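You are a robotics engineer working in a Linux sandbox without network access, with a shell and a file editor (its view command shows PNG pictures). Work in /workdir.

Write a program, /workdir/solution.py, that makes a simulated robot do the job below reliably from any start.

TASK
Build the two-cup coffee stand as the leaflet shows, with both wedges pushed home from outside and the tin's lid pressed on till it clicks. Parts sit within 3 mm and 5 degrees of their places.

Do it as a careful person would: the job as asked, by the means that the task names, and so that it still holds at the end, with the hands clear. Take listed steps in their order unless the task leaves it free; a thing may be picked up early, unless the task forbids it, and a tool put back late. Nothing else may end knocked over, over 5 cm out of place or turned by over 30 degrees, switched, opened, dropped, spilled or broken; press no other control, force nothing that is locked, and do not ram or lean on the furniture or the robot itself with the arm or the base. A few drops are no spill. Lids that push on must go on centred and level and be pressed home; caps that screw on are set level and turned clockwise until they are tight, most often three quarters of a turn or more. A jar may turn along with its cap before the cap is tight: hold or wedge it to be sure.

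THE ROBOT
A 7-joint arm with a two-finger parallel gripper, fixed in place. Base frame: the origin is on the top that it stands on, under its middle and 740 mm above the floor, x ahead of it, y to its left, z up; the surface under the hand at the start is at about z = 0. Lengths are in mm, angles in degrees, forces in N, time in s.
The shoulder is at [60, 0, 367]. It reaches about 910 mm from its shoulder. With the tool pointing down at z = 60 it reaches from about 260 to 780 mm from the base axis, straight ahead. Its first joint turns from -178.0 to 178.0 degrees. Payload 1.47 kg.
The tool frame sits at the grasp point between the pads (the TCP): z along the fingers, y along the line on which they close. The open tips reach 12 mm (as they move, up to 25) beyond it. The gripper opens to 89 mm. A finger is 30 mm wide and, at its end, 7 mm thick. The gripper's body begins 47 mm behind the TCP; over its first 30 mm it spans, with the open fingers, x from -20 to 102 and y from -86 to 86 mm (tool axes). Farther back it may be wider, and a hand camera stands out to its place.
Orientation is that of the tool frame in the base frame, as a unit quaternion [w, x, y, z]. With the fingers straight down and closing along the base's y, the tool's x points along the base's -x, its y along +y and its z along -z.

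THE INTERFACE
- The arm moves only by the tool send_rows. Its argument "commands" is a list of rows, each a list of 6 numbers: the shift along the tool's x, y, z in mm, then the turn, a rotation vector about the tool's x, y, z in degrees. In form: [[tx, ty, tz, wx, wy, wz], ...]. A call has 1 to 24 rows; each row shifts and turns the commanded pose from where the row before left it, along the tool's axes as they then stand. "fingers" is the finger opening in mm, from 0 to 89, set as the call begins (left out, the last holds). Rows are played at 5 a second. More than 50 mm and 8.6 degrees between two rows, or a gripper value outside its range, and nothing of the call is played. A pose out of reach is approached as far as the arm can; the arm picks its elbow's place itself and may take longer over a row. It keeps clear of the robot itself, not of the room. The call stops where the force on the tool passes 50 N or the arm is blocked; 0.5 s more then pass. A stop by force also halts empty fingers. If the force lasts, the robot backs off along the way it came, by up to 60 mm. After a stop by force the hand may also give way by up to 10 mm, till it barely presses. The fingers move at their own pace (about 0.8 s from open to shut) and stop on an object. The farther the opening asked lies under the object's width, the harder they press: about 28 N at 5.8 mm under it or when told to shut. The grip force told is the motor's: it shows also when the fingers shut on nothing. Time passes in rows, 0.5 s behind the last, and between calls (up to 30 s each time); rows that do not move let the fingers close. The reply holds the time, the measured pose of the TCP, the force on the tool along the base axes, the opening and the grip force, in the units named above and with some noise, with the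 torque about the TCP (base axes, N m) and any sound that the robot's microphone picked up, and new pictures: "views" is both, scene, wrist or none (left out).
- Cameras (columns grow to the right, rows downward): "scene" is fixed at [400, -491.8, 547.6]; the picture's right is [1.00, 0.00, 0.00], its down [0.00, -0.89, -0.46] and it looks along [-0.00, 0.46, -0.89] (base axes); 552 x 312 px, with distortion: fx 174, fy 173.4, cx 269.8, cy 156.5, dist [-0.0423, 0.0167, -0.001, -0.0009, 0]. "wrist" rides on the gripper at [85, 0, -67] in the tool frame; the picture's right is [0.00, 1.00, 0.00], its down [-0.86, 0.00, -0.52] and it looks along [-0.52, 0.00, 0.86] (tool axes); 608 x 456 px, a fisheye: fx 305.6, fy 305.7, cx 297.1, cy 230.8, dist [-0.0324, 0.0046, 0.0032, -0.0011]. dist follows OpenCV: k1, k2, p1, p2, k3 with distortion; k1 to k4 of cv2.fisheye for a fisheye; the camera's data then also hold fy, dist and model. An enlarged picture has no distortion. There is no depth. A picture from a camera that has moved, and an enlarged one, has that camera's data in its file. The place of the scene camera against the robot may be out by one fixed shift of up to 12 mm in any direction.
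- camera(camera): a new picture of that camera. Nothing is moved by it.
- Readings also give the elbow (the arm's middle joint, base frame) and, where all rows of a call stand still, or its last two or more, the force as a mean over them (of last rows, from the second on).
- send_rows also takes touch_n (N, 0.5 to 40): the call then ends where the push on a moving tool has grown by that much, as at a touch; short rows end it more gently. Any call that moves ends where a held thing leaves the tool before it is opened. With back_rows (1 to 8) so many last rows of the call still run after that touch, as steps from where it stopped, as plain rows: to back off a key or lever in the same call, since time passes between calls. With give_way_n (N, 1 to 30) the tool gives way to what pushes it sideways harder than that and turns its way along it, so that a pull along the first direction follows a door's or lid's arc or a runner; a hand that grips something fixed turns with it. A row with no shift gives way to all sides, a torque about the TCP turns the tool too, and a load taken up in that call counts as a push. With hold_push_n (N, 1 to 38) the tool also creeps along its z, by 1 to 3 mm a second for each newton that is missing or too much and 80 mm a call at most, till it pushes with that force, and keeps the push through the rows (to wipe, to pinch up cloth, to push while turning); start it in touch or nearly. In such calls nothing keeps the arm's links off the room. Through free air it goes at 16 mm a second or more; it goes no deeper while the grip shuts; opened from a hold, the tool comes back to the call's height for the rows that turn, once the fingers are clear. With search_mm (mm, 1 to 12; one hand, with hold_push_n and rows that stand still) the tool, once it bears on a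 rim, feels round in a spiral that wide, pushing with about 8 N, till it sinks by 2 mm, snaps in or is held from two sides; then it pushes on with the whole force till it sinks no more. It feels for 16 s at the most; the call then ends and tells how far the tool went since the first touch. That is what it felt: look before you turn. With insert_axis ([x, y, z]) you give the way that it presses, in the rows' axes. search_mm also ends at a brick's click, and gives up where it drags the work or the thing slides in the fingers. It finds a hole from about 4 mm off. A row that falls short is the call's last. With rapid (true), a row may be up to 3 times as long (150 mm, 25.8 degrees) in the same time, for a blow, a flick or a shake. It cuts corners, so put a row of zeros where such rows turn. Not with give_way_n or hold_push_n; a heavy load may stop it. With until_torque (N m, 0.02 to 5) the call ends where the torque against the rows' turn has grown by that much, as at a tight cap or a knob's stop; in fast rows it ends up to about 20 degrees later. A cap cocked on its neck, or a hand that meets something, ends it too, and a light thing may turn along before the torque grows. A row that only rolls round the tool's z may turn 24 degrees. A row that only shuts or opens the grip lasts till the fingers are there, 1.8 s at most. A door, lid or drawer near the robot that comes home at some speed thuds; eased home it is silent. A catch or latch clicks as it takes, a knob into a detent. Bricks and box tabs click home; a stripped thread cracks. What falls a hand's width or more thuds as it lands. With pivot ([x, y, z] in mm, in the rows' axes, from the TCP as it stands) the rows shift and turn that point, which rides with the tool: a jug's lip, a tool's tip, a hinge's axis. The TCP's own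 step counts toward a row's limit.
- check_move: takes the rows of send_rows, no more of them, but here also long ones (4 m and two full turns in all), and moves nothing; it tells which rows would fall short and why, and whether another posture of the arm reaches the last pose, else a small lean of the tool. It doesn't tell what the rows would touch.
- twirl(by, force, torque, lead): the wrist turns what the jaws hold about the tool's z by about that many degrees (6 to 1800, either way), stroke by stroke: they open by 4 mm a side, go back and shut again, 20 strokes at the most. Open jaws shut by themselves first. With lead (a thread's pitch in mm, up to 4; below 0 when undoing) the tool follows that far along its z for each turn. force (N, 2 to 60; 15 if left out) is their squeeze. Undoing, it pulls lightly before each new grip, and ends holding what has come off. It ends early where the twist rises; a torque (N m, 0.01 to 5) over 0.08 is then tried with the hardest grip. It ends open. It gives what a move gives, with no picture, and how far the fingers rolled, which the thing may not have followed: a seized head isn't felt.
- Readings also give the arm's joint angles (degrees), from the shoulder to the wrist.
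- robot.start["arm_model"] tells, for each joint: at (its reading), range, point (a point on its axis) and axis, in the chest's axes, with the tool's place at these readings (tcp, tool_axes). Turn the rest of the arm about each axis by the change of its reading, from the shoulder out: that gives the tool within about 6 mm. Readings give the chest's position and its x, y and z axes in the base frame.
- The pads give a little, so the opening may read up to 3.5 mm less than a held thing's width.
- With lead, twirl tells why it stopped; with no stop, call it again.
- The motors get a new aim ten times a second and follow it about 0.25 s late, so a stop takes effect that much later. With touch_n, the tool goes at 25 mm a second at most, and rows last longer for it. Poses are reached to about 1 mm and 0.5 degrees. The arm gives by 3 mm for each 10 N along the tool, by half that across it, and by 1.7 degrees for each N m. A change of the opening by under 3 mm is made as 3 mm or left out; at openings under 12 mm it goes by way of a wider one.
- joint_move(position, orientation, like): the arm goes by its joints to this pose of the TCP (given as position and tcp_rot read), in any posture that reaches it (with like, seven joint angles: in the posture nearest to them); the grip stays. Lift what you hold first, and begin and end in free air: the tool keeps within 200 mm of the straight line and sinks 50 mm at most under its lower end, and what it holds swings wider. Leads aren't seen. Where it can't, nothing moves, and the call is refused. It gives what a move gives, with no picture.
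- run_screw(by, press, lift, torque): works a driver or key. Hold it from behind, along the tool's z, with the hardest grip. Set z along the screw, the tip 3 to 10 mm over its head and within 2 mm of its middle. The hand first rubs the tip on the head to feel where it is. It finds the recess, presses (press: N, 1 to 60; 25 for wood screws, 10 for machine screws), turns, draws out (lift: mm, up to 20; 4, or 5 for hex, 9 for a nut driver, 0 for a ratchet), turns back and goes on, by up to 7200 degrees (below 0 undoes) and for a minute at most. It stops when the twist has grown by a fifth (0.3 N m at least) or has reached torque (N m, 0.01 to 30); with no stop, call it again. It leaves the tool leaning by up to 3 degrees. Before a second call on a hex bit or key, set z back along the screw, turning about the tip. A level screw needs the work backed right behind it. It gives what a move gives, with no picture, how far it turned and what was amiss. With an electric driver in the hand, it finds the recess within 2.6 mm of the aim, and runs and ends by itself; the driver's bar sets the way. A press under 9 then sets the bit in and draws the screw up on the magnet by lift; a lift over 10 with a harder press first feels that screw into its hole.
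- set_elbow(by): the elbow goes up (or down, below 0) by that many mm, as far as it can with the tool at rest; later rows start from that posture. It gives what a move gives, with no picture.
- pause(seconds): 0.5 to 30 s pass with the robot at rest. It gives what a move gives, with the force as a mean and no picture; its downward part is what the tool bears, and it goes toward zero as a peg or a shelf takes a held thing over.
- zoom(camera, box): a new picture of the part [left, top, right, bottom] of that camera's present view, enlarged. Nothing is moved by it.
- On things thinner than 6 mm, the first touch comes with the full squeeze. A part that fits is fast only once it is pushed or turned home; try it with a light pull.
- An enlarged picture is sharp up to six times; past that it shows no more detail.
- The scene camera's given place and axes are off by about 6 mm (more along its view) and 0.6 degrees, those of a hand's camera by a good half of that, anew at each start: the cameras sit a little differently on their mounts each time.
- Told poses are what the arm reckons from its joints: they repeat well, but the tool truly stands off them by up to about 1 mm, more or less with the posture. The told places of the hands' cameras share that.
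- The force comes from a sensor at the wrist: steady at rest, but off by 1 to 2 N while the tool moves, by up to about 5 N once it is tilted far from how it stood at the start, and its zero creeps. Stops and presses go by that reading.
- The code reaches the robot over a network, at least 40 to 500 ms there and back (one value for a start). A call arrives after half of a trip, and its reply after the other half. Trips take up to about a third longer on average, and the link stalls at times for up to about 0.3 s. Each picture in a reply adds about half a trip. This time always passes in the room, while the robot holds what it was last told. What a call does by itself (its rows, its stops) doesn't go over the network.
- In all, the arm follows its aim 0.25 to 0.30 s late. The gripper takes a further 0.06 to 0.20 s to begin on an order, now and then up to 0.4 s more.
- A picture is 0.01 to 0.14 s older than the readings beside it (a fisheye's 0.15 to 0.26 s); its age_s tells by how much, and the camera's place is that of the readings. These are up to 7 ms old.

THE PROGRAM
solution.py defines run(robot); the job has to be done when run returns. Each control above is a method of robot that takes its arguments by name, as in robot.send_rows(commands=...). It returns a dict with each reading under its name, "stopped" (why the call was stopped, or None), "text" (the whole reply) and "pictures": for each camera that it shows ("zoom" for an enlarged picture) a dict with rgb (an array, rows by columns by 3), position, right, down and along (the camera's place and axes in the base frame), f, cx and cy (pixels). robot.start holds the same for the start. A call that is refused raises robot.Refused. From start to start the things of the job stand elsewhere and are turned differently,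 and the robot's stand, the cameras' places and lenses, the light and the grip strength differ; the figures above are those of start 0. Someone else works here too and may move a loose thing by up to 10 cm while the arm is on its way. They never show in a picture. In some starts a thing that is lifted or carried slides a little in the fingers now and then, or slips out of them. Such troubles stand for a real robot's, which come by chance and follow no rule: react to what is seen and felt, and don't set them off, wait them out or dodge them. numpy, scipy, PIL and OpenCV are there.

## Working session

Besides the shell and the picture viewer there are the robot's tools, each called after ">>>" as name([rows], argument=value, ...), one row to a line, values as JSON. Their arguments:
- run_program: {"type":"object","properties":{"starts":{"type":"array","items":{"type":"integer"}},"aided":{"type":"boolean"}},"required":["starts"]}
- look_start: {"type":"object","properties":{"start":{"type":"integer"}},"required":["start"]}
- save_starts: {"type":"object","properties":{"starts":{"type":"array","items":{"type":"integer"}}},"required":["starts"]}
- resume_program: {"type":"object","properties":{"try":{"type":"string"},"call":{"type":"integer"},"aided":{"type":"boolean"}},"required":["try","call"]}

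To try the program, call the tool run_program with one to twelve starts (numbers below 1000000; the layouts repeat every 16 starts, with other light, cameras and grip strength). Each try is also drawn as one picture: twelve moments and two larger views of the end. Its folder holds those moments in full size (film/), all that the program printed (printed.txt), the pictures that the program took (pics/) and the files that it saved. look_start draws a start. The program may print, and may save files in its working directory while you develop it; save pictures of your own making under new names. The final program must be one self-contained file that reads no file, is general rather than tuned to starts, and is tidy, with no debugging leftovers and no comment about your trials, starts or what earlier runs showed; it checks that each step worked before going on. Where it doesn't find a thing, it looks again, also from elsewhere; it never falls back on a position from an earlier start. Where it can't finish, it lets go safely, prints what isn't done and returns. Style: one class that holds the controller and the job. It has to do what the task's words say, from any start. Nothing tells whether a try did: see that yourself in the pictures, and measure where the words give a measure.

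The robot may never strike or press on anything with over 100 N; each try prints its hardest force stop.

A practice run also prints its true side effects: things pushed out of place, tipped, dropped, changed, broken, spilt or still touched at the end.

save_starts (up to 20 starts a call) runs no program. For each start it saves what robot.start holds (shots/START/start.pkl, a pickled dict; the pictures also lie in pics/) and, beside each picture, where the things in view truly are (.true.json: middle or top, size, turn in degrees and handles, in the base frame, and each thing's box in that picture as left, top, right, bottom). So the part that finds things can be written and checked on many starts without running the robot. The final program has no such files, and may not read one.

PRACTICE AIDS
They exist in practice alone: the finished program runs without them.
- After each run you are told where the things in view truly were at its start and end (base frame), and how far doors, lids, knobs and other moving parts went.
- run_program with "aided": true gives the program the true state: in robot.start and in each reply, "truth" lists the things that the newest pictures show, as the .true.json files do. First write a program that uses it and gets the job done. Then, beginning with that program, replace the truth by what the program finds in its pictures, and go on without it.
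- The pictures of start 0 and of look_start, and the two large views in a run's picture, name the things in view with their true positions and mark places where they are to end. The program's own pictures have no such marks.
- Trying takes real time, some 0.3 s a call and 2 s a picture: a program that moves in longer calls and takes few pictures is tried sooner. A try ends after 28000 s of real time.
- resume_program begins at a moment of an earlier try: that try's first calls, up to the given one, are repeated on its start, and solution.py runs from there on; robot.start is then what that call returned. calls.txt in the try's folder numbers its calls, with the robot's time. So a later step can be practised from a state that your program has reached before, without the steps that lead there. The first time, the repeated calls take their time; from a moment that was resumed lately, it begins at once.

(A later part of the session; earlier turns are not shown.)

```bash
cd /workdir; sed -n 270,530p src/d_job.py; cat src/z_run.py
```

```text
        nominal, holder, was = self.base.T @ part.place, self.holder(part.kind, part.place), self.base.T
        if part.kind in ("rail", "board"):
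            return nominal
        view = self.snap(nominal[:3, 3], 85 if holder is self.base else 60)
        if not self.measure(holder, view, spread=(1, 1, 0, 0, 0, 0.1), frame=nominal, least=0.4):
            self.measure(holder, view, reach=8, turns=(0, 1, -1, 2, -2), frame=nominal, least=0.5)
        if holder is self.base:
            self.follow_base(was)
            return self.base.T @ part.place
        seat = holder.T @ inv(holder.place) @ part.place
        if holder.kind in ROUND:
            return shifted(nominal, (seat - nominal)[:3, 3] * ([0.5, 0.5, 1] if part.kind in WITH_PLAY else 1))
        return seat

    def follow_base(self, was):
        """Moves what is built on the base along with it."""
        for part in self.things:
            if part.seat is not None:
                part.T, part.seat = self.base.T @ inv(was) @ part.T, self.base.T @ inv(was) @ part.seat

    def bring(self, over, low):
        """Measures the held part in the fingers and carries it by the pose over to the pose low."""
        self.travel(over @ inv(self.held.T))
        if self.held.part.kind == "upright" or self.measure_held() < 0.6:
            self.travel(self.over_bare_table(self.aim))
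            self.measure_held()
            self.travel(over @ inv(self.held.T))
        self.go(low @ inv(self.held.T), touch=4)

    def put(self, part):
        """Carries the held part to its seat, feels it in and presses it home."""
        fit, spin = FITS[part.kind], pose(yaw=self.held.grip.spin)
        seat = self.base.T @ part.place @ spin
        self.bring(raised(seat, fit.depth + 45), raised(seat, fit.depth + 14))
        seat = self.seat_of(part) @ spin
        self.sounds = []
        self.feel_in(part, seat)
        if part.kind in WITH_PLAY:
            self.move(shifted(self.aim, [*(seat - part.T)[:2, 3], 1.5]))
        self.press(part, seat)
        part.T, part.seat, part.tries = seat, seat, part.tries + 1
        self.release()

    def feel_in(self, part, seat):
        """Lowers the held part; where it catches on a rim, lifts it a little and tries beside that."""
        fit = FITS[part.kind]
        goal, level, steps = seat @ inv(self.held.T), fit.depth, (9, 6, 4, 2)
        for beside in SEARCH:
            for height in steps:
                self.go(raised(goal, level + height), touch=6)
                miss = apply(seat, [*beside, fit.lead]) - apply(part.T, [0, 0, fit.lead])
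                goal = shifted(goal, 0.6 * miss * [1, 1, 0])
            self.move(raised(goal, -2), touch=4, pace=2 if level < 20 else 3.5)
            level, steps = (part.T - seat)[2, 3], (2.5, 1.5)
            if level < fit.inside + self.held.grip.drop:
                return
        raise RuntimeError(f"the {part.kind} does not go in")

    def press(self, part, seat):
        """Presses the held part home; the arm gives way, so it is sent some way deeper than the seat."""
        fit = FITS[part.kind]
        self.move(raised(self.aim, (seat - part.T)[2, 3] - 0.5 * fit.push - 3), touch=fit.push, pace=1 + fit.push / 30)
        if (part.T - seat)[2, 3] > 3.5 + self.held.grip.drop or part.kind == "lid" and "snap" not in self.sounds:
            raise RuntimeError(f"the {part.kind} does not go home")

    def put_wedge(self, part):
        """Slides the held wedge into its hole from outside, as far as it goes freely.

        The uprights sway under the push, so a short way is checked against where the hole then is.
        """
        seat, holder = self.base.T @ part.place, self.holder(part.kind, part.place)
        self.bring(seat @ pose(-46, 0, 50), seat @ pose(-46, 0, 12))
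        seat, stood, height = self.seat_of(part), holder.T, 1.2
        for beside in (0, 1.5, -1.5, 3, -3):
            if not self.move(seat @ pose(-43, beside, height) @ inv(self.held.T), touch=4, pace=4):
                height = min(5, (inv(seat) @ part.T)[2, 3] + 1)
            self.move(seat @ pose(-14, beside, height) @ inv(self.held.T), touch=3, pace=2.5)
            entered = (inv(seat) @ part.T)[0, 3] > -27 or (inv(self.seat_of(part)) @ part.T)[0, 3] > -32
            holder.T = stood
            if entered:
                part.seat = seat
                self.release()
                return
            self.move(seat @ pose(-43, beside, height) @ inv(self.held.T), touch=8)
        raise RuntimeError("the wedge does not go in")

    def squeeze_home(self, part, seat):
        """Squeezes a wedge home against its tenon, since a plain push would slide the whole stand.

        The hand leans, so that the outer finger pushes low on the head while the inner one clears the wedge's tip.
        """
        def astride(opening, lean, slack=0):
            sine, cosine = np.sin(np.radians(lean)), np.cos(np.radians(lean))
            height = max(4, 14 - opening * sine)
            outer_tip = pose(18 + slack - (opening - (23.5 - height) * sine) / cosine, 0, height, pitch=-lean)
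            return seat @ outer_tip @ pose(opening / 2) @ attitude @ pose(z=-tip_reach(opening))

        def squeeze(lean, home):
            widths, under = [np.inf] * 3, 7
            while self.width > home + 0.8 and widths[-3] - self.width > 0.7:
                widths.append(self.width)
                goal = astride(max(self.width - 3.5, home), lean)
                self.send(rows_along(self.aim, goal, 40) + [[0.0] * 6], fingers=self.width - under)
                self.aim, under = goal, min(12, under + 2 * (widths[-1] - self.width < 1.5))

        attitude = min(pointing_down(90), pointing_down(-90), key=lambda T: self.strain(raised(seat @ T, 30)))
        self.fingers(80)
        self.travel(raised(astride(80, 11, 4), 55))
        self.go(astride(80, 11, 4), touch=4)
        self.go(astride(80, 11, 1))
        for _ in range(3):
            squeeze(11, 36.5)
            self.fingers(self.width + 6)
            self.go(astride(self.width, 0, 2))
            squeeze(0, 34)
            self.fingers(0)
            home = self.width < 34.8
            self.fingers(self.width + 12)
            if home:
                break
            self.go(astride(self.width, 11, 2))
        part.T, part.seat, part.tries = seat, seat, part.tries + 1
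        self.go(raised(self.aim, 65))

    def seated(self, part):
        """Looks whether a part sits in its seat; more loosely for those that their slots leave no choice."""
        view, turns = self.close_up(part, 12), (0,) if part.kind in ROUND else (0, 4, -4)
        if part.kind == "scoop":
            leans = [part.seat @ pose(pitch=pitch, roll=roll) for pitch in (0, 2, -2, 4, -4) for roll in (0, 3.5, -3.5)]
            part.T = max((self.fit(part, T, [view], part.seat, (0.5, 0.5, 0.5, 2, 2, 2)) for T in leans),
                         key=lambda fit: fit[1] - 0.015 * tilt_of(fit[0]))[0]
        if not self.measure(part, view, 8, turns, (2, 2, 1, 2, 2, 2)):
            raise RuntimeError(f"the {part.kind} is not seen in its place")
        turn = untwist(inv(part.seat) @ part.T)[3:] if part.kind not in ROUND else tilt_of(part.T)
        facing = part.kind not in FRONTED or abs(yaw_of(inv(self.base.T @ part.place) @ part.seat)) < 10
        slack = 2 if part.kind in ("upright", "rail", "board", "lid") or part.tries > 2 else 1
        self.report(part)
        return facing and apart(part.shape, part.T, part.seat) < 2.5 * slack and norm(turn) < 3.5 * slack

    # ------------------------------------------------------------ the job

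    def persist(self, part, attempt):
        """Repeats an attempt on a part till it gives True, and gets over the troubles on the way."""
        troubles, recovered = [], True
        for _ in range(16):
            try:
                if not recovered:
                    self.recover(part, troubles[-1])
                recovered = True
                if attempt(part):
                    return
            except RuntimeError as trouble:
                troubles, recovered = troubles + [trouble], False
                if len(troubles) > 5:
                    raise
        raise RuntimeError(f"the {part.kind} does not stay in its place")

    def recover(self, part, trouble):
        """Backs away after a trouble, and looks for the part if it is no longer in the hand."""
        print(f"Trying again, since {trouble}.")
        self.aim = lost_at = self.tool
        clear = self.within_reach(raised(self.aim, 50))
        if clear is not None:
            self.move(clear, touch=15)
        was = self.base.T
        if self.confirm(self.base) and norm((self.base.T - was)[:3, 3]) + abs(yaw_of(inv(was) @ self.base.T)) > 1.5:
            self.follow_base(was)
        else:
            self.base.T = was
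        if not self.held:
            self.find_again(part, apply(lost_at, [0, 0, 30]))

    def advance(self, part):
        """Takes a part a step nearer to its place; True once it is seen to sit there."""
        if not self.held:
            if part.seat is not None and self.seated(part):
                return True
            seat = self.base.T @ part.place if part.seat is None else part.seat
            off = apply(inv(seat), part.T[:3, 3])
            if part.kind == "wedge" and -34 < off[0] < 5 and norm(off[1:]) < 6:
                self.squeeze_home(part, seat)
                return False
            self.pick(part)
        if self.dragged(part, self.held.grip):
            self.drag(part)
        elif self.held.grip.spin is None:
            self.fetch(part)
        elif part.kind == "wedge":
            self.put_wedge(part)
        else:
            self.put(part)
        return False

    def clear_away(self, part):
        """Takes a part away if the growing stand would leave the hand no room to take it; True once it has room."""
        if not self.held:
            if any(self.grip_room(grip, part.T @ grip.T, self.with_stand(part)) > 8 for grip in self.final_grips(part, part.T)):
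                return True
            self.pick(part)
        self.fetch(part)
        return tilt_of(part.T) < 10

    def verify(self, part):
        """Looks whether a part is still in its place, and puts it back if not."""
        was = part.T
        if not self.confirm(part):
            self.find_again(part, apply(was, part.shape.middle))
        if apart(part.shape, part.T, was) > 4:
            self.persist(part, self.advance)
        else:
            part.T = was

    def install(self, kind, place):
        """Takes the nearest part of a kind to a place, once that which is to hold it is seen to be there."""
        holder = self.holder(kind, place)
        if holder.kind in ROUND:
            self.verify(holder)
        parts = [thing for thing in self.things if thing.kind == kind and thing.place is None]
        part = min(parts, key=lambda thing: norm((thing.T - self.base.T @ place)[:2, 3]))
        part.place = place
        self.persist(part, self.advance)

    def clear_wedges(self):
        for wedge in [thing for thing in self.things if thing.kind == "wedge"]:
            self.persist(wedge, self.clear_away)

    def review(self, *kinds):
        """Looks once more at parts that only stand in the stand."""
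        for part in [thing for thing in self.things if thing.kind in kinds and thing.seat is not None]:
            self.verify(part)

    def withdraw(self):
        """Puts a part that is still held back where it was taken, and lifts the hand well clear."""
        self.aim = self.tool
        if self.held:
            origin = self.held.origin
            self.travel(raised(origin, FITS[self.held.part.kind].depth + 20) @ inv(self.held.T))
            self.set_down(origin)
        self.go(self.within_reach(raised(self.aim, max(0, 380 + self.hang(self.aim) - self.aim[2, 3]))), touch=15)

    def build(self):
        to_do = list(STEPS)
        try:
            self.survey()
            while to_do:
                if len(to_do) == len(STEPS) - 2:
                    self.clear_wedges()
                if to_do[0][0] == "board":
                    self.review("cup")
                self.install(*to_do[0])
                to_do.pop(0)
            self.review("scoop", "lid", "crest", "sock")
        except Exception as trouble:
            print(f"Not done, since {trouble}. Still to put in: {', '.join(kind for kind, _ in to_do) or 'that part'}.")
        try:
            self.withdraw()
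        except (RuntimeError, self.robot.Refused) as trouble:
            print(f"The hand stays where it is, since {trouble}.")


def run(robot):
    CoffeeStand(robot).build()
```

```bash
cd /workdir; cat src/dev.py src/dev_run.py src/dev_x5.py; cat off2.py; cat tmp/any2.py; cat tmp/sec.sh; cat ed.py; ls runs | tail -20; df -h . | tail -1
```

```text
import pickle, os, time, traceback, builtins
LOG = open("log.txt", "w", buffering=1)
def print(*a, **k): builtins.print(*a, file=LOG)
np.set_printoptions(precision=2, suppress=True, linewidth=220)
NAMES = {"dish": "drip dish", "cup": "enamel cup", "upright": "stand upright", "wedge": "locking wedge", "collar": "brass collar",
         "sock": "flannel coffee sock", "rail": "name rail", "board": "stand top board", "crest": "painted crest", "scoop": "wooden coffee scoop"}


def six(T):
    return np.r_[T[:3, 3], Rotation.from_matrix(T[:3, :3]).as_euler("ZYX", degrees=True)]


class Spy:
    def __init__(s, robot):
        s.r = robot; s.start = robot.start; s.Refused = robot.Refused; s.n = RESUME[1] if RESUME else 0; s.truth = None

    def __getattr__(s, name):
        def call(**k):
            if WATCH and name == "send_rows": k["views"] = "scene"
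            try: rep = getattr(s.r, name)(**k)
            except s.Refused as e:
                print("   REFUSED", name, str(e)[:150], np.round(k.get("position", 0)), np.round(k.get("like", 0))); raise
            finally: s.n += 1
            if rep.get("truth") and rep.get("pictures"): s.truth = rep["truth"]
            extra = {a: b for a, b in rep.items() if a not in ("stopped", "text", "t", "position", "tcp_rot", "force", "moment", "gripper_width", "finger_force", "joint angles", "elbow", "chest position", "chest axes", "pictures", "truth", "mean force", "joints allow a turn about the tool's z of")}
            if name == "check_move":
                if "short" in rep["text"]: print("   check:", rep["text"][:250], list(rep))
            elif "position" in rep and (VERBOSE or rep["stopped"] or extra or "hold_push_n" in k):
                opts = {a: b for a, b in k.items() if a in ("touch_n", "hold_push_n", "search_mm", "fingers")}
                print(f"   #{s.n} t{rep['t']} {name[:5]} {opts} p{rep['position']} F{rep['force']} w{rep['gripper_width']}/{rep['finger_force']} q{np.round(rep['joint angles']).astype(int).tolist()}", (rep["stopped"] or "")[:75], {a: b for a, b in extra.items() if not a.startswith("stopped")} or "")
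            if WATCH and name == "send_rows": print("      watch", rep["t"], rep["position"], [(t["centre"], t["tilt"]) for t in rep["truth"] if WATCH in t["name"]])
            return rep
        return call


class Dev(CoffeeStand):
    count = 0

    def snap(self, *a, **k):
        v = super().snap(*a, **k)
        self.count += 1; v.number = self.count
        if SAVE:
            d = dict(vars(v)); d.pop("log"); d.pop("colours", 0); d["lens"] = {a: b for a, b in v.lens.items() if a != "rgb"}
            d["rgb"] = cv2.imencode(".jpg", v.rgb[..., ::-1], [cv2.IMWRITE_JPEG_QUALITY, 97, cv2.IMWRITE_JPEG_SAMPLING_FACTOR, cv2.IMWRITE_JPEG_SAMPLING_FACTOR_444])[1]
            d["things"] = [(t.kind, t.T, t.place) for t in self.things]; d["held"] = bool(self.held); d["truth"] = self.robot.truth
            pickle.dump(d, open(f"v{self.count:03d}.pkl", "wb"))
        return v

    def true(self, part, T):
        """error of the bbox centre against the nearest true thing of that kind"""
        name = NAMES.get(part.kind, part.kind)
        L = [t for t in self.robot.truth or [] if t["name"].endswith(name) or t["name"].split()[-1] == part.kind]
        if not L: return ""
        c = apply(T, part.shape.middle); t = min(L, key=lambda t: norm(t["centre"] - c))
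        return f" TRUE{(t['centre'] - c).round(1)} y{'' if part.kind in ROUND else round(wrap(t['yaw'] + (0 if part.kind == 'wedge' else 90) - yaw_of(T)))} t{t['tilt']}/{tilt_of(T):.0f}"

    def draw(self, part, view, was, T, ok, share, **extra):
        if SAVE:
            im = np.ascontiguousarray((255 * (view.rgb / 255.) ** 0.7).astype(np.uint8)[..., ::-1])
            P = outline(part.shape, T, view, self.blockers(part, view))[0]
            for uv in project(view.lens, view.camera, apply(T, P)):
                cv2.circle(im, tuple(int(x * 16) for x in uv), 14, (0, 255, 0) if ok else (255, 0, 255), -1, cv2.LINE_AA, 4)
            cv2.putText(im, f"v{view.number} {part.kind} {share:.2f}", (5, 22), 0, 0.7, (0, 255, 255), 2)
            cv2.imwrite(f"f{view.number:03d}{part.kind}.jpg", im)
            pickle.dump(dict(kind=part.kind, was=was, T=T, index=([t is part for t in self.things]+[True]).index(True), **extra), open(f"f{view.number:03d}{part.kind}.pkl", "wb"))

    def measure(self, part, view, *a, **k):
        was = part.T
        ok = super().measure(part, view, *a, **k)
        T = self.last_fit.T
        print(f" v{view.number} {part.kind} {'ok' if ok else 'MISS'} {self.last_fit.share:.2f} at {six(T).round(1)} d {untwist(inv(was) @ T).round(1)}{self.true(part, T)}")
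        self.draw(part, view, was, T, ok, self.last_fit.share, a=a, k=k)
        return ok

    def measure_held(self):
        r = super().measure_held(); L, part = self.last_fit, self.held.part
        print(f" v{L.view.number} held {part.kind} {L.first:.2f} {r:.2f} at {six(L.T).round(1)} d {untwist(inv(L.pads) @ L.T @ inv(L.expected) @ L.pads).round(1)}{self.true(part, L.T)}")
        self.draw(part, L.view, L.expected, L.T, True, r, grip=self.held.grip)
        return r

    def choose_grip(self, part, *a, **k):
        g = super().choose_grip(part, *a, **k)
        print(f" grip {part.kind} #{g.number} lean {g.lean} yaw {wrap(yaw_of(part.T @ g.T) + 180):.0f} spin {g.spin} room {self.grip_room(g, part.T @ g.T, self.others(part)):.1f}")
        return g

    def free_spot(self, part, *a):
        t = time.process_time(); T = super().free_spot(part, *a); print(" spot", six(T), round(time.process_time() - t, 1)); return T

    def calibrate(self):
        was = six(self.base.T); ok = super().calibrate(); print(" cal", self.camera_error, six(self.base.T), round(self.last_fit.share, 2), "from", was); return ok

    def press(self, *a, **k):
        if self.held: print("  before press", six(inv(a[1]) @ self.held.part.T))
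        r = super().press(*a, **k)
        
        if self.held: print("  after press", six(inv(a[1]) @ self.held.part.T))
        return r

    def checkpoint(self, name):
        state = {a: b for a, b in vars(self).items() if a not in ("robot", "reply", "fisheye", "last_fit")}
        every = self.things + self.surroundings
        for t in every: t.shape = None
        pickle.dump(state, open(f"state{self.robot.n}.pkl", "wb"))
        for t in every: t.shape = SHAPES[t.kind]
        print(f"== {name}: call {self.robot.n} t {self.reply['t']} cpu {time.process_time():.0f}")

    def find_again(self, part, near, stood=True):
        print("FIND AGAIN", part.kind, six(part.T), "near", near); super().find_again(part, near, stood); print("FOUND", six(part.T))

    def make_out(self, part, point, ways, reach, anyhow=False):
        was, t = part.T, time.process_time()
        score, T = r = super().make_out(part, point, ways, reach, anyhow); L = self.last_fit
        T = was if T is None else T
        print(f" make_out v{[v.number for v in L.views]} {part.kind} at {point.round()} {len(ways)} -> {score:.2f} {six(T).round(1)} {self.true(part, T)} cpu {time.process_time() - t:.0f}")
        for v in L.views: self.draw(part, v, was, T, score > 0.5, score, point=point)
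        return r

    def drag_spot(self, part, *a):
        t = time.process_time(); T = super().drag_spot(part, *a); print(" drag spot", six(T), round(time.process_time() - t, 1)); return T

    def report(self, part):
        print("  SEATED", part.kind, untwist(inv(part.seat) @ part.T).round(1), "nominal", untwist(inv(self.base.T @ part.place) @ part.T)[:3], [x for x in self.sounds if x])

    def squeeze_home(self, *a):
        global VERBOSE
        was, VERBOSE = VERBOSE, 1
        try: super().squeeze_home(*a)
        finally: VERBOSE = was

    def recover(self, part, trouble):
        print("TROUBLE", self.robot.n, self.reply["t"], trouble, "|", self.reply["text"][:300].replace("\n", " "))
        builtins.print("trouble", self.robot.n, str(trouble)[:70])
        super().recover(part, trouble)

    def lift(self, part):
        super().lift(part)
        if part.kind in DROPS and (self.held.grip.spin is not None):
            share, height = DROPS.pop(part.kind)
            seat = self.base.T @ part.place
            if share:
                goal = self.aim.copy(); goal[:2, 3] += share * (seat - part.T)[:2, 3]
                top = max([120] + [highest(t.shape, t.T) for t in self.others(part) if norm(apply(t.T, t.shape.middle)[:2] - goal[:2, 3]) < t.shape.radius + 110])
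                goal[2, 3] = top + height + self.hang(goal)
                self.travel(self.within_reach(goal))
            else:
                self.go(raised(self.aim, height - 30))
            print("TEST DROP", part.kind, round(share, 2), six(part.T))
            self.note(self.robot.send_rows(commands=[[0.0] * 6] * 2, fingers=float(min(89, self.width + 12))))
            self.note(self.robot.send_rows(commands=[[0.0] * 6] * 6))
            self.fingers(0)

    def build(self):
        global DROPS
        if RESUME:
            vars(self).update(pickle.loads(STATE))
            for t in self.things + self.surroundings: t.shape = SHAPES[t.kind]
        else:
            self.survey(); self.next = 0
            for t in self.things[1:]: print("  thing", t.kind, np.r_[apply(t.T, t.shape.middle), yaw_of(t.T)].round(1))
        if isinstance(DROPS, list):
            rng = np.random.default_rng(int(abs(self.fisheye["f"]) * 1000))
            DROPS = {str(rng.choice(k.split("|"))): (rng.uniform(0.1, 0.6) * (rng.random() < 0.6), rng.uniform(5, 40)) for k in DROPS}; print("DROPS", DROPS)
        todo = [(k, p) for k, p in STEPS[:2]] + [("clear", None)] + STEPS[2:] + [("review", None)]
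        while self.next < min(len(todo), STOP):
            kind, place = todo[self.next]
            self.fingers(self.width)
            self.checkpoint(f"{self.next} {kind}")
            if kind == "clear": self.clear_wedges()
            elif kind == "review": self.review("scoop", "lid", "crest", "sock")
            else:
                if kind == "board": self.review("cup")
                try: self.install(kind, place)
                except RuntimeError as e:
                    print("GAVE UP", kind, e); builtins.print("gave up", kind, str(e)[:60])
                    if kind not in ("scoop", "crest", "sock", "lid", "rail", "cup", "wedge"): raise
                    self.withdraw()
                    for t in self.things:
                        if t.place is place: t.kind_failed = True
            self.next += 1
        self.withdraw()
        self.checkpoint("end")


def run(robot):
    spy = Spy(robot)
    if RESUME:
        spy.start = dict(robot.start, pictures={"wrist": dict(LENS, rgb=np.zeros((456, 608, 3), np.uint8))})
    d = Dev(spy)
    try: d.build()
    except Exception as e:
        print(traceback.format_exc()); builtins.print("FAILED at", getattr(d, "next", None), spy.n, repr(e)[:150])


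class Board(Dev):
    def drag(self, part):
        global VERBOSE
        VERBOSE = 1; super().drag(part); VERBOSE = 0

    def build(self):
        views = self.scan(SCAN)
        self.things.append(self.discover("base", views))
        for name, held in RACKS.items():
            rack = self.discover(name, views)
            self.things += [self.thing(kind, rack.T @ place) for kind, place in held]
        self.surroundings.append(self.thing("leaflet and wall", self.things[1].T))
        self.clutter = 120
        for kind in ("board", "wedge", "wedge", "lid"):
            self.things.append(self.discover(kind, views))
        self.map_table()
        part = [t for t in self.things if t.kind == "board"][0]; part.place = STEPS[10][1]
        every = PINCHES["board"]
        for i in range(5):
            PINCHES["board"] = every if i or part.T[0, 3] > 210 else every[:2] + [p for p in every if p.width > 80 and p.lean == (35 if part.T[0, 3] > 203 else 42)]
            self.pick(part)
            if self.held.grip.spin is not None: break
            self.drag(part)
        self.set_down(self.held.origin)


def run(robot):
    d = Board(Spy(robot))
    try: d.build()
    except Exception as e:
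        print(traceback.format_exc()); builtins.print("FAILED", repr(e)[:150])
from offline import *
def loadview(run, n, err=np.zeros(6)):
    d = tools.pk(f'{run}/v{n:03d}.pkl'); rgb = np.ascontiguousarray(cv2.imdecode(d['rgb'], 1)[..., ::-1])
    v = Record(**d); v.rgb = rgb; v.lens = dict(d['lens'], rgb=rgb); v.log = np.log(rgb.astype(np.float32) + 25)
    v.saved_camera = v.camera; v.camera = v.told @ twist(err); return v
def overlay(c, part, T, view, col=(0,255,0), im=None):
    if im is None: im = np.ascontiguousarray(tools.gam(view.rgb))
    P = outline(part.shape, T, view, c.blockers(part, view))[0]
    for uv in project(view.lens, view.camera, apply(T, P)):
        cv2.circle(im, tuple(int(x * 16) for x in uv), 11, col, -1, cv2.LINE_AA, 4)
    return im
from off2 import *
sys.path.insert(0,'tmp'); import any as A
ims=[]; rng=np.random.default_rng(1)
for d,kind,t,ns in A.cases(int(sys.argv[1]),eval(sys.argv[2])):
    if len(sys.argv)>3 and kind not in sys.argv[3]: continue
    c,part,V=A.setup(d,kind,ns); V=V[1:3]; c.views_of=lambda *a:V
    t0=time.time(); point=np.r_[t['centre'][:2]+rng.uniform(-15,15,2),0]
    yaws = np.linspace(0, 360, int(2 * part.shape.radius), endpoint=False)
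    seeds = [pose(*point, yaw) @ rest for rest in rests(part.kind) for yaw in (yaws[:1] if part.kind in ROUND and abs(rest[2, 2]) > 0.99 else yaws)]
    ok=c.make_out(part,point,seeds,22,True); T=part.T
    print(d[5:],kind,ok,np.array([f[0] for f in c.last_fit.fits[1:]]),'err',(apply(T,part.shape.middle)-t['centre']).round(1),'tilt',round(tilt_of(T)),t['tilt'],'low',round(lowest(part.shape,T),1),f'{time.time()-t0:.0f}s',flush=True)
    ims.append(overlay(c,part,T,V[0]))
tools.montage(ims,4,'tmp/a.png',0.6)
sec () 
{ 
    awk -v a="== $3 " -v b="== $(($3+1)) " 'index($0,a)==1{p=1} index($0,b)==1{p=0} p' runs/0$1_start$2/log.txt | sed 's/stopped in row \([0-9]*\): the force on the tool changed by as much as was asked; th\?/TOUCH\1/' | cut -c1-${5:-170} | head -${4:-30}
}
def sub(path, old, new, count=1):
    path='/workdir/src/'+path
    s=open(path).read(); assert s.count(old)>=1, (path, old); open(path,'w').write(s.replace(old,new) if count==0 else s.replace(old,new,count))
def cut(path, start, end, new):
    path='/workdir/src/'+path
    s=open(path).read(); i=s.index(start); j=s.index(end,i) if end else len(s); open(path,'w').write(s[:i]+new+s[j:])
A,B,B2,C,D='a_geometry.py','b_vision.py','b2_colour.py','c_class.py','d_job.py'
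042_start0
042_start1
042_start12
042_start39
043_start1
043_start12
043_start2
043_start39
044_start42
044_start43
044_start44
044_start45
044_start46
044_start47
045_start16
045_start19
045_start22
045_start25
045_start28
045_start37
/dev/vda        252G  5.2G   77G   7% /
```

```bash
cd /workdir; source tmp/sec.sh; for s in 16 22 37; do echo "#### $s"; sec 45 $s 8 40 200; done; cat offline.py | head -60
```

```text
#### 16
== 8 upright: call 370 t 529.8 cpu 46
 grip upright #0 lean 0 yaw 180 spin 0 room 24.5
 v79 upright ok 0.88 at [440.8 129.7  22.5   0.3  -0.    0. ] d [-0.1 -0.3 -0.   0.   0.   0.4] TRUE[-0.8  0.3 -0. ] y0 t0/0
 v80 upright ok 0.87 at [440.5 130.   22.5   0.3  -0.    0. ] d [-0.3  0.3  0.   0.  -0.  -0. ] TRUE[-0.5  0.  -0. ] y0 t0/0
TEST DROP upright 0.51 [389.11 -96.76 172.2    0.27  -0.     0.  ]
   #385 t552.8 send_ {'fingers': 30.1} p[380.7, -97.0, 368.9] F[-0.1, -0.2, 0.0] w29.6/0.0 q[-16, -28, -1, 136, 0, 72, -17]  {'heard': 'thud'}
TROUBLE 387 556.2 the upright slipped out of the fingers | t: 556.2 position: [380.7, -97.0, 368.8] tcp_rot: [-0.001, 1.0, 0.004, -0.001] force: [-0.2, -0.2, 0.0] mean force: [-0.13, -0.16, -0.03] mom
Trying again, since the upright slipped out of the fingers.
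 v81 base ok 0.92 at [ 315.8 -250.4   27.8   -0.1   -0.     0. ] d [-1.1 -0.8  0.   0.  -0.  -0.1]
FIND AGAIN upright [440.5  129.98  22.5    0.27  -0.     0.  ] near [380.64 -96.94 338.8 ]
 make_out v[83, 84] upright at [513. -75.   9.] 1002 -> 0.27 [ 533.6    7.6   43.6 -108.3  -83.2 -159.8]  TRUE[-50.9   6.2  41.8] y115 t57/96 cpu 34
 make_out v[85, 86] upright at [545.  20.   9.] 1002 -> 0.34 [531.1 107.   49.    6.8 -74.   86.4]  TRUE[-50.6 -92.6  24.4] y0 t57/89 cpu 38
 make_out v[87, 88] upright at [238.  72.  23.] 1002 -> 0.22 [258.   -6.7  52.5  -0.7  84.7 -77.4]  TRUE[160.4 110.8  61.6] y1 t0/89 cpu 39
 make_out v[89] upright at [648. 109.   9.] 1002 -> 0.00 [440.5 130.   22.5   0.3  -0.    0. ]  TRUE[-0.5 65.  -0. ] y0 t0/0 cpu 0
 make_out v[91, 92] upright at [532. -84.   9.] 1002 -> 0.34 [ 577.1  -42.9  168.4  104.2   33.6 -159.5]  TRUE[-71.3  18.9 -20.4] y-97 t57/141 cpu 40
 make_out v[93, 94] upright at [534.  -1.   9.] 1002 -> 0.41 [ 580.6  -41.6  199.5   84.2  -12.1 -162.5]  TRUE[-68.6 -58.8 -37.3] y-77 t57/159 cpu 39
 make_out v[95, 96] upright at [236.  78.  23.] 1002 -> 0.30 [219.  195.   35.7 166.4  59.8 -90.5]  TRUE[242.4  91.   80.7] y-166 t0/90 cpu 40
 make_out v[97] upright at [ 622. -181.    9.] 1002 -> 0.00 [440.5 130.   22.5   0.3  -0.    0. ]  TRUE[-0.5 65.  -0. ] y0 t0/0 cpu 0
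 make_out v[98, 99] upright at [381. -97.  37.] 1002 -> 0.30 [288.2 -62.1  75.3 -99.5 -22.  -31.8]  TRUE[144.3 -38.2 -74. ] y106 t57/38 cpu 40
 make_out v[101, 102] upright at [ 322. -186.   37.] 1002 -> 0.24 [ 352.9 -302.    24.6    0.3   10.9  -88.5]  TRUE[133.1 129.6  48. ] y7 t57/89 cpu 41
 make_out v[103, 104] upright at [ 516. -104.    9.] 1002 -> 0.27 [ 507.4  -27.9  166.7  -98.7  -46.5 -164.5]  TRUE[-36.3  17.3 -29.7] y106 t57/132 cpu 39
 make_out v[105, 106] upright at [238.  68.  23.] 1002 -> 0.28 [236.3 -26.3  23.2 -12.9   0.3 -90.1]  TRUE[182.9 130.1  92.9] y13 t0/90 cpu 41
 make_out v[107, 108] upright at [559.  34.   9.] 1002 -> 0.27 [555.9 120.8  28.7 -16.7  89.3  76.1]  TRUE[ -65.3 -106.4   46. ] y24 t57/90 cpu 39
 make_out v[113, 114] upright at [459. -81.   9.] 1002 -> 0.35 [557.  -66.  125.9  -5.8  53.7 166.3]  TRUE[4.1 1.6 2.9] y13 t57/125 cpu 39
 make_out v[115, 116] upright at [ 385. -232.    9.] 1002 -> 0.36 [ 374.2 -314.7    8.9   -0.1    0.3  -90.1]  TRUE[111.6 142.2  66.2] y7 t57/90 cpu 36
 make_out v[117, 118] upright at [549. -51.   9.] 1002 -> 0.28 [ 542.5 -144.5   29.8  111.   -89.5  163.2]  TRUE[-49.6 -27.7  46. ] y-104 t57/90 cpu 38
 make_out v[119, 120] upright at [235.  76.  23.] 1002 -> 0.23 [235.9 -25.7  23.6 -12.7  -0.3 -90.5]  TRUE[183.5 129.5  93.3] y13 t0/91 cpu 38
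 make_out v[125, 126] upright at [466. -92.   9.] 1002 -> 0.36 [562.1 -64.9 122.7  -0.8  56.5 170.5]  TRUE[1.  0.2 3.3] y8 t57/123 cpu 38
 make_out v[127, 128] upright at [ 385. -244.    9.] 1002 -> 0.36 [ 373.2 -343.     8.7   -0.3    0.2  -89.9]  TRUE[112.2 170.5  66.2] y7 t57/90 cpu 36
 make_out v[129, 130] upright at [ 561. -152.    9.] 1002 -> 0.29 [549.3 -29.1 164.5 -80.6 -44.9 170.4]  TRUE[-58.5  16.8 -24.2] y88 t57/134 cpu 37
 make_out v[131, 132] upright at [586. -36.   9.] 1002 -> 0.37 [538.2   6.4  98.6 -77.1 -65.7 168.6]  TRUE[-52.8   0.1  14.1] y84 t57/114 cpu 37
   REFUSED joint_move it found no way there; nothing moved [ 272. -132.  286.] [-32. -44.  -0. 160.  -0.  64.  54.]
   REFUSED joint_move it found no way there; nothing moved [ 272. -132.  286.] [-32. -44.  -0. 160.  -0.  64.  54.]
 make_out v[137, 138] upright at [ 390. -206.    9.] 1002 -> 0.36 [ 393.4 -308.3   29.6   56.1  -89.5 -146.2]  TRUE[ 92.5 135.8  46. ] y-49 t57/90 cpu 33
 make_out v[139, 140] upright at [ 251. -212.    9.] 1002 -> 0.27 [ 279.  -335.5   85.  -135.7   62.6  131. ]  TRUE[217.3 167.9  18.3] y143 t57/108 cpu 30
 make_out v[141, 142] upright at [566.  21.   9.] 1002 -> 0.50 [ 570.1  -86.4   29.  -175.9   89.8   91.5]  TRUE[-79.8 -86.   46. ] y-177 t57/90 cpu 32
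 make_out v[143, 144] upright at [234.  72.  23.] 1002 -> 0.22 [257.3  -7.   51.8  -5.2  84.1 -81.9]  TRUE[161.2 111.   62.9] y5 t0/89 cpu 34
FOUND [ 570.08  -86.37   29.01 -175.89   89.76   91.48]
TROUBLE 566 1452.1 the hand has no room to take the upright | t: 1452.1 position: [278.9, 67.2, 285.5] tcp_rot: [0.002, 0.989, -0.15, 0.0] force: [-0.1, 0.4, -0.1] moment: [-0.12, -0.01, 0.05] gripper
Trying again, since the hand has no room to take the upright.
#### 22
== 8 upright: call 347 t 464.5 cpu 47
 grip upright #0 lean 0 yaw 180 spin 0 room 24.5
 v76 upright ok 0.91 at [440.7 129.3  22.5  -0.    0.   -0. ] d [ 0.2 -0.7 -0.   0.   0.   0.1] TRUE[-0.7  0.7  0. ] y0 t0/0
 v77 upright ok 0.93 at [440.2 129.6  22.5   0.1   0.    0. ] d [-0.5  0.2  0.   0.  -0.   0.1] TRUE[-0.2  0.4  0. ] y0 t0/0
TEST DROP upright 0.51 [388.28 -97.08 172.9    0.08   0.     0.  ]
   #362 t486.7 send_ {'fingers': 30.0} p[380.0, -97.1, 368.7] F[-0.3, 0.0, 0.9] w29.6/0.0 q[-17, -28, 0, 136, 0, 72, -17]  {'heard': 'thud'}
TROUBLE 364 490.1 the upright slipped out of the fingers | t: 490.1 position: [379.9, -96.2, 368.5] tcp_rot: [0.0, 1.0, -0.002, 0.0] force: [0.3, 0.1, 0.9] mean force: [0.1, 0.08, 0.83] moment: [-0.02
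Trying again, since the upright slipped out of the fingers.
 v78 base ok 0.92 at [ 315.5 -250.7   27.8   -0.1    0.     0. ] d [-0.6 -0.5 -0.  -0.  -0.  -0. ]
FIND AGAIN upright [440.18 129.57  22.5    0.08   0.     0.  ] near [379.9 -96.2 338.5]
 make_out v[80, 81] upright at [ 498. -116.    9.] 1002 -> 0.83 [407.3 -99.6  24.1  -6.7  61.5  -8.3]  TRUE[-0.6 -0.3  0.7] y8 t62/62 cpu 36
FOUND [407.33 -99.61  24.13  -6.68  61.49  -8.3 ]
TROUBLE 378 507.3 the hand has no room to take the upright | t: 507.3 position: [516.2, -143.4, 285.9] tcp_rot: [0.001, 0.888, -0.46, 0.0] force: [0.5, 0.0, 0.7] moment: [0.01, 0.08, 0.01] gripper_wid
Trying again, since the hand has no room to take the upright.
 v82 base ok 0.93 at [ 315.4 -250.8   27.8   -0.2    0.     0. ] d [-0.7 -0.6  0.  -0.   0.  -0.1]
FIND AGAIN upright [407.33 -99.61  24.13  -6.68  61.49  -8.3 ] near [ 516.17 -143.45  255.9 ]
 make_out v[83, 84] upright at [490. -96.  68.] 1 -> 0.84 [ 407.3 -100.4   24.7   -7.3   61.6   -8.9]  TRUE[-0.8  0.2  0.4] y8 t62/62 cpu 1
FOUND [ 407.3  -100.36   24.67   -7.26   61.63   -8.92]
TROUBLE 385 551.0 the hand has no room to take the upright | t: 551.0 position: [466.2, -73.4, 306.2] tcp_rot: [0.0, 0.363, 0.932, 0.001] force: [0.1, -0.1, 0.9] moment: [0.03, 0.03, 0.0] gripper_widt
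Trying again, since the hand has no room to take the upright.
 v85 base ok 0.91 at [ 315.3 -250.6   27.8   -0.1    0.     0. ] d [-0.9 -0.5 -0.  -0.  -0.  -0. ]
FIND AGAIN upright [ 407.3  -100.36   24.67   -7.26   61.63   -8.92] near [466.22 -73.34 276.2 ]
 make_out v[86, 87] upright at [490. -96.  69.] 1 -> 0.86 [ 407.  -100.1   24.9   -7.5   61.7   -9.2]  TRUE[-0.5 -0.   0.3] y9 t62/62 cpu 1
FOUND [ 406.99 -100.1    24.86   -7.52   61.65   -9.16]
TROUBLE 393 568.1 the hand has no room to take the upright | t: 568.1 position: [466.4, -74.0, 306.1] tcp_rot: [0.001, 0.363, 0.932, 0.002] force: [0.0, -0.1, 1.3] moment: [0.02, 0.0, 0.0] gripper_wid
Trying again, since the hand has no room to take the upright.
 v88 base ok 0.92 at [ 315.5 -250.6   27.8   -0.1    0.     0. ] d [-0.7 -0.5 -0.  -0.  -0.  -0. ]
FIND AGAIN upright [ 406.99 -100.1    24.86   -7.52   61.65   -9.16] near [466.5  -73.91 276.1 ]
 make_out v[89, 90] upright at [489. -96.  69.] 1 -> 0.83 [ 406.9 -100.2   25.1   -7.5   61.4   -9.2]  TRUE[-0.2  0.1 -0.2] y9 t62/62 cpu 1
FOUND [ 406.91 -100.24   25.07   -7.5    61.41   -9.17]
TROUBLE 401 585.2 the hand has no room to take the upright | t: 585.2 position: [466.2, -74.2, 306.4] tcp_rot: [0.0, 0.363, 0.932, 0.001] force: [0.1, 0.1, 1.3] moment: [-0.01, 0.03, 0.0] gripper_widt
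Trying again, since the hand has no room to take the upright.
 v91 base ok 0.92 at [ 315.6 -250.6   27.8   -0.1    0.     0. ] d [-0.6 -0.5 -0.  -0.  -0.  -0. ]
FIND AGAIN upright [ 406.91 -100.24   25.07   -7.5    61.41   -9.17] near [466.22 -74.14 276.4 ]
 make_out v[92, 93] upright at [489. -96.  69.] 1 -> 0.80 [ 406.4 -100.4   25.6   -7.5   61.5   -9.2]  TRUE[ 0.2  0.3 -0.7] y9 t62/62 cpu 1
FOUND [ 406.43 -100.45   25.61   -7.53   61.49   -9.18]
GAVE UP upright the hand has no room to take the upright
Traceback (most recent call last):
  File "solution.py", line 1937, in run
    try: d.build()
#### 37
== 8 upright: call 423 t 583.3 cpu 49
 grip upright #0 lean 0 yaw 180 spin 0 room 24.5
 v87 upright ok 0.83 at [440.8 230.1  22.5   0.4   0.    0. ] d [ 0.5 -0.7 -0.   0.   0.   0.4] TRUE[-0.8 -0.1  0. ] y0 t0/0
 v88 upright ok 0.71 at [440.8 229.9  22.5   0.8   0.    0. ] d [ 0.  -0.3 -0.   0.   0.   0.4] TRUE[-0.8  0.1  0. ] y-1 t0/0
TEST DROP upright 0.51 [388.42   2.74 173.     0.87  -0.     0.  ]
   #438 t607.8 send_ {'fingers': 30.2} p[379.3, 2.7, 368.6] F[-0.7, 0.0, -0.2] w29.7/0.2 q[1, -31, 0, 139, 0, 73, 0]  {'heard': 'thud'}
TROUBLE 440 611.1 the upright slipped out of the fingers | t: 611.1 position: [379.3, 2.7, 368.5] tcp_rot: [-0.001, 1.0, 0.003, -0.002] force: [-0.5, -0.2, -0.2] mean force: [-0.61, -0.13, -0.16] mome
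Trying again, since the upright slipped out of the fingers.
 v89 base ok 0.94 at [ 315.6 -149.9   27.8    0.    -0.     0. ] d [ 0.6  0.7 -0.  -0.  -0.   0.1]
FIND AGAIN upright [440.82 229.88  22.5    0.76   0.     0.  ] near [379.18   2.76 338.5 ]
 make_out v[91, 92] upright at [ 384. -141.    9.] 1002 -> 0.45 [ 370.2 -237.4    8.7   -1.2    0.4  -89.9]  TRUE[117.9 143.9  69.1] y2 t53/90 cpu 35
 make_out v[93, 94] upright at [ 326. -140.   37.] 1002 -> 0.27 [ 323.5 -248.7   56.3  -29.2  -89.4  -59.7]  TRUE[168.3 155.2  21.2] y30 t53/90 cpu 39
 make_out v[95, 96] upright at [558.  84.   9.] 1002 -> 0.29 [ 544.8  186.8   29.4 -178.8  -88.   -94.9]  TRUE[-48.7 -93.5  48.9] y180 t53/90 cpu 40
 make_out v[97, 98] upright at [228. 196.  23.] 1002 -> 0.19 [220.3 111.2  37.9 -21.6  74.4 -86.2]  TRUE[179.9  99.2  76.5] y22 t0/89 cpu 40
 make_out v[100, 101] upright at [537. -41.   9.] 1002 -> 0.62 [416.   -0.9  22.9   1.2  53.1   0.4]  TRUE[-0.7 -0.  -1.1] y0 t53/53 cpu 40
 make_out v[102, 103] upright at [560.  64.   9.] 1002 -> 0.33 [ 543.8  177.9   29.3 -167.1  -89.  -106.5]  TRUE[-47.9 -84.6  49.2] y168 t53/90 cpu 40
 make_out v[104, 105] upright at [219. 178.  23.] 1002 -> 0.20 [218.8 108.5  38.9 -23.2  74.8 -87.8]  TRUE[181.3 102.   76.1] y23 t0/89 cpu 40
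 make_out v[106, 107] upright at [160. 211.   9.] 1002 -> 0.18 [ 227.1  312.8   53.7  118.6   74.3 -124.9]  TRUE[255.5  64.2  76.7] y-119 t0/99 cpu 38
 make_out v[108, 109] upright at [379.   3.  37.] 1002 -> 0.48 [379.9  -5.2  54.  -94.8  19.2 -15.3]  TRUE[ 88.1  36.8 -61.2] y96 t53/24 cpu 40
FOUND [415.97  -0.91  22.9    1.17  53.05   0.35]
TROUBLE 497 919.1 the hand has no room to take the upright | t: 919.1 position: [403.2, -17.8, 285.2] tcp_rot: [0.002, 0.941, -0.337, 0.0] force: [-0.2, -0.2, -0.1] moment: [0.03, -0.02, 0.0] gripper_
Trying again, since the hand has no room to take the upright.
 v110 base ok 0.92 at [ 315.1 -151.1   27.8   -0.    -0.    -0. ] d [ 0.1 -0.5 -0.  -0.   0.   0.1]
FIND AGAIN upright [415.97  -0.91  22.9    1.17  53.05   0.35] near [403.16 -17.91 255.2 ]
 make_out v[111, 112] upright at [491.   0.  79.] 1 -> 0.68 [415.7  -0.   22.2   1.2  52.7   0.4]  TRUE[ 0.  -0.8 -1. ] y0 t53/53 cpu 1
FOUND [415.66  -0.03  22.24   1.21  52.66   0.44]
TROUBLE 504 965.0 the hand has no room to take the upright | t: 965.0 position: [463.1, -16.0, 316.5] tcp_rot: [0.002, -0.259, 0.966, 0.0] force: [0.0, -0.2, -0.2] moment: [0.04, 0.03, 0.0] gripper_wi
Trying again, since the hand has no room to take the upright.
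 v113 base ok 0.95 at [ 316.3 -149.8   27.8   -0.    -0.     0. ] d [ 1.3  0.8 -0.  -0.  -0.   0. ]
FIND AGAIN upright [415.66  -0.03  22.24   1.21  52.66   0.44] near [463.22 -15.97 286.5 ]
 make_out v[114, 115] upright at [490.   1.  79.] 1 -> 0.69 [415.9  -0.2  22.    1.1  52.6   0.4]  TRUE[-0.2 -0.7 -0.7] y0 t53/53 cpu 1
FOUND [415.88  -0.17  22.     1.12  52.65   0.37]
TROUBLE 511 983.8 the hand has no room to take the upright | t: 983.8 position: [461.8, -15.3, 316.4] tcp_rot: [0.001, -0.26, 0.966, 0.0] force: [0.1, 0.1, 0.1] moment: [0.0, 0.05, 0.01] gripper_width
Trying again, since the hand has no room to take the upright.
 v116 base ok 0.95 at [ 316.  -149.9   27.8    0.    -0.     0. ] d [-0.3 -0.1 -0.  -0.  -0.   0. ]
FIND AGAIN upright [415.88  -0.17  22.     1.12  52.65   0.37] near [461.86 -15.28 286.4 ]
 make_out v[117, 118] upright at [490.   1.  79.] 1 -> 0.72 [415.8   0.   22.    1.   52.7   0.3]  TRUE[-0.1 -0.8 -0.6] y0 t53/53 cpu 1
FOUND [415.76   0.    21.95   1.05  52.71   0.32]
TROUBLE 518 1002.6 the hand has no room to take the upright | t: 1002.6 position: [462.5, -15.3, 316.3] tcp_rot: [0.0, -0.259, 0.966, 0.001] force: [0.2, 0.1, -0.2] moment: [-0.01, 0.05, 0.01] gripper
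Trying again, since the hand has no room to take the upright.
import sys,time,glob,json,pickle,os
src=''.join(open(f'/workdir/src/{f}').read() for f in ('a_geometry.py','b_vision.py','b2_colour.py','c_class.py','d_job.py'))
open('/workdir/tmp/core.py','w').write(src); sys.path.insert(0,'/workdir/tmp')
from core import *
import tools
np.set_printoptions(precision=2,suppress=True,linewidth=200)
def six(T): return np.r_[T[:3, 3], Rotation.from_matrix(T[:3, :3]).as_euler("ZYX", degrees=True)]
def layout(s):
    c=CoffeeStand(Record(start=tools.load(s))); L=100*(s==5); F={}
    for f in glob.glob(f'/workdir/shots/{s}/pics/*.true.json'):
        for t in json.load(open(f))['things']: F[(t['name'],tuple(t['centre']))]=t
    c.base=c.thing('base',pose(315,-250+L,BASE_TOP)); c.things.append(c.base)
    c.things+=[c.thing("parts rack",pose(375,95+L,12)),c.thing("sock rack",pose(460,-585+L,110))]
    c.surroundings.append(c.thing("leaflet and wall",c.things[1].T)); c.clutter=120; c.calibrated=True
    for t in F.values():
        kind=[k for k in SHAPES if t["name"].split()[-1]==k]
        if not kind or kind[0]=='base': continue
        kind=kind[0]; T=pose(*t["centre"][:2],0,t["yaw"]+(0 if kind=="wedge" else 90))@pose(*(-SHAPES[kind].middle*[1,1,0]))
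        T[2,3]={"scoop":5,"upright":22.5,"rail":12,"crest":24.5,"sock":110}.get(kind,0)
        c.things.append(c.thing(kind,T))
    c.map_table(); return c
def take(c,part,out,once=False):
    for _ in range(5):
        try:
            t=time.time(); g=c.choose_grip(part,set()); room=c.grip_room(g,part.T@g.T,c.others(part))
            if g.spin is None:
                T=(c.drag_spot if c.dragged(part,g) else c.free_spot)(part,g,part.T); z=lowest(part.shape,T)
                if tilt_of(part.T)>10:
                    rest=max(rests(part.kind),key=lambda R:R[2,:3]@T[2,:3] if part.kind not in ROUND else -abs(tilt_of(R)-tilt_of(T)))
                    if tilt_of(rest)<5: rest=grounded(part.shape,pose(yaw=yaw_of(T))); t0=tilt_of(T); T=shifted(rest,np.r_[T[:2,3],0])
                    else: t0=tilt_of(T); T=shifted(grounded(part.shape,T),np.r_[T[:2,3],0])
                    out.append(f'<tilt {t0:.0f} drop {z:.0f}>')
                part.T=T; out.append(f'{part.kind}[#{g.number} l{g.lean} r{room:.0f}->{part.T[0,3]:.0f},{part.T[1,3]:.0f} {time.time()-t:.0f}s]')
                if once: return True
            else:
                if g.lean or room<8 or (g.number and part.kind not in ROUND): out.append(f'{part.kind}(#{g.number} l{g.lean} r{room:.0f})')
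                part.T=c.base.T@part.place; return True
        except RuntimeError as e:
            out.append(f'!!{e} {part.T[:2,3].round()}'); break
    else: out.append('!!loop')
    if not once: part.T=c.base.T@part.place
def simulate(c,upto=99):
    out=[]
    for n,(kind,place) in enumerate(STEPS[:upto]):
        if n==2:
            for w in [t for t in c.things if t.kind=='wedge']:
                if not any(c.grip_room(g,w.T@g.T,c.with_stand(w))>8 for g in c.final_grips(w,w.T)): take(c,w,out,True)
        parts=[t for t in c.things if t.kind==kind and t.place is None]
        if not parts: c.things.append(c.thing(kind,c.base.T@place)); c.things[-1].place=place; continue
        part=min(parts,key=lambda t:norm((t.T-c.base.T@place)[:2,3])); part.place=place; take(c,part,out)
    return ' '.join(out)
if __name__=='__main__':
    for s in range(16):
        t=time.time(); print(s,simulate(layout(s)),f'{time.time()-t:.0f}s',flush=True)
```

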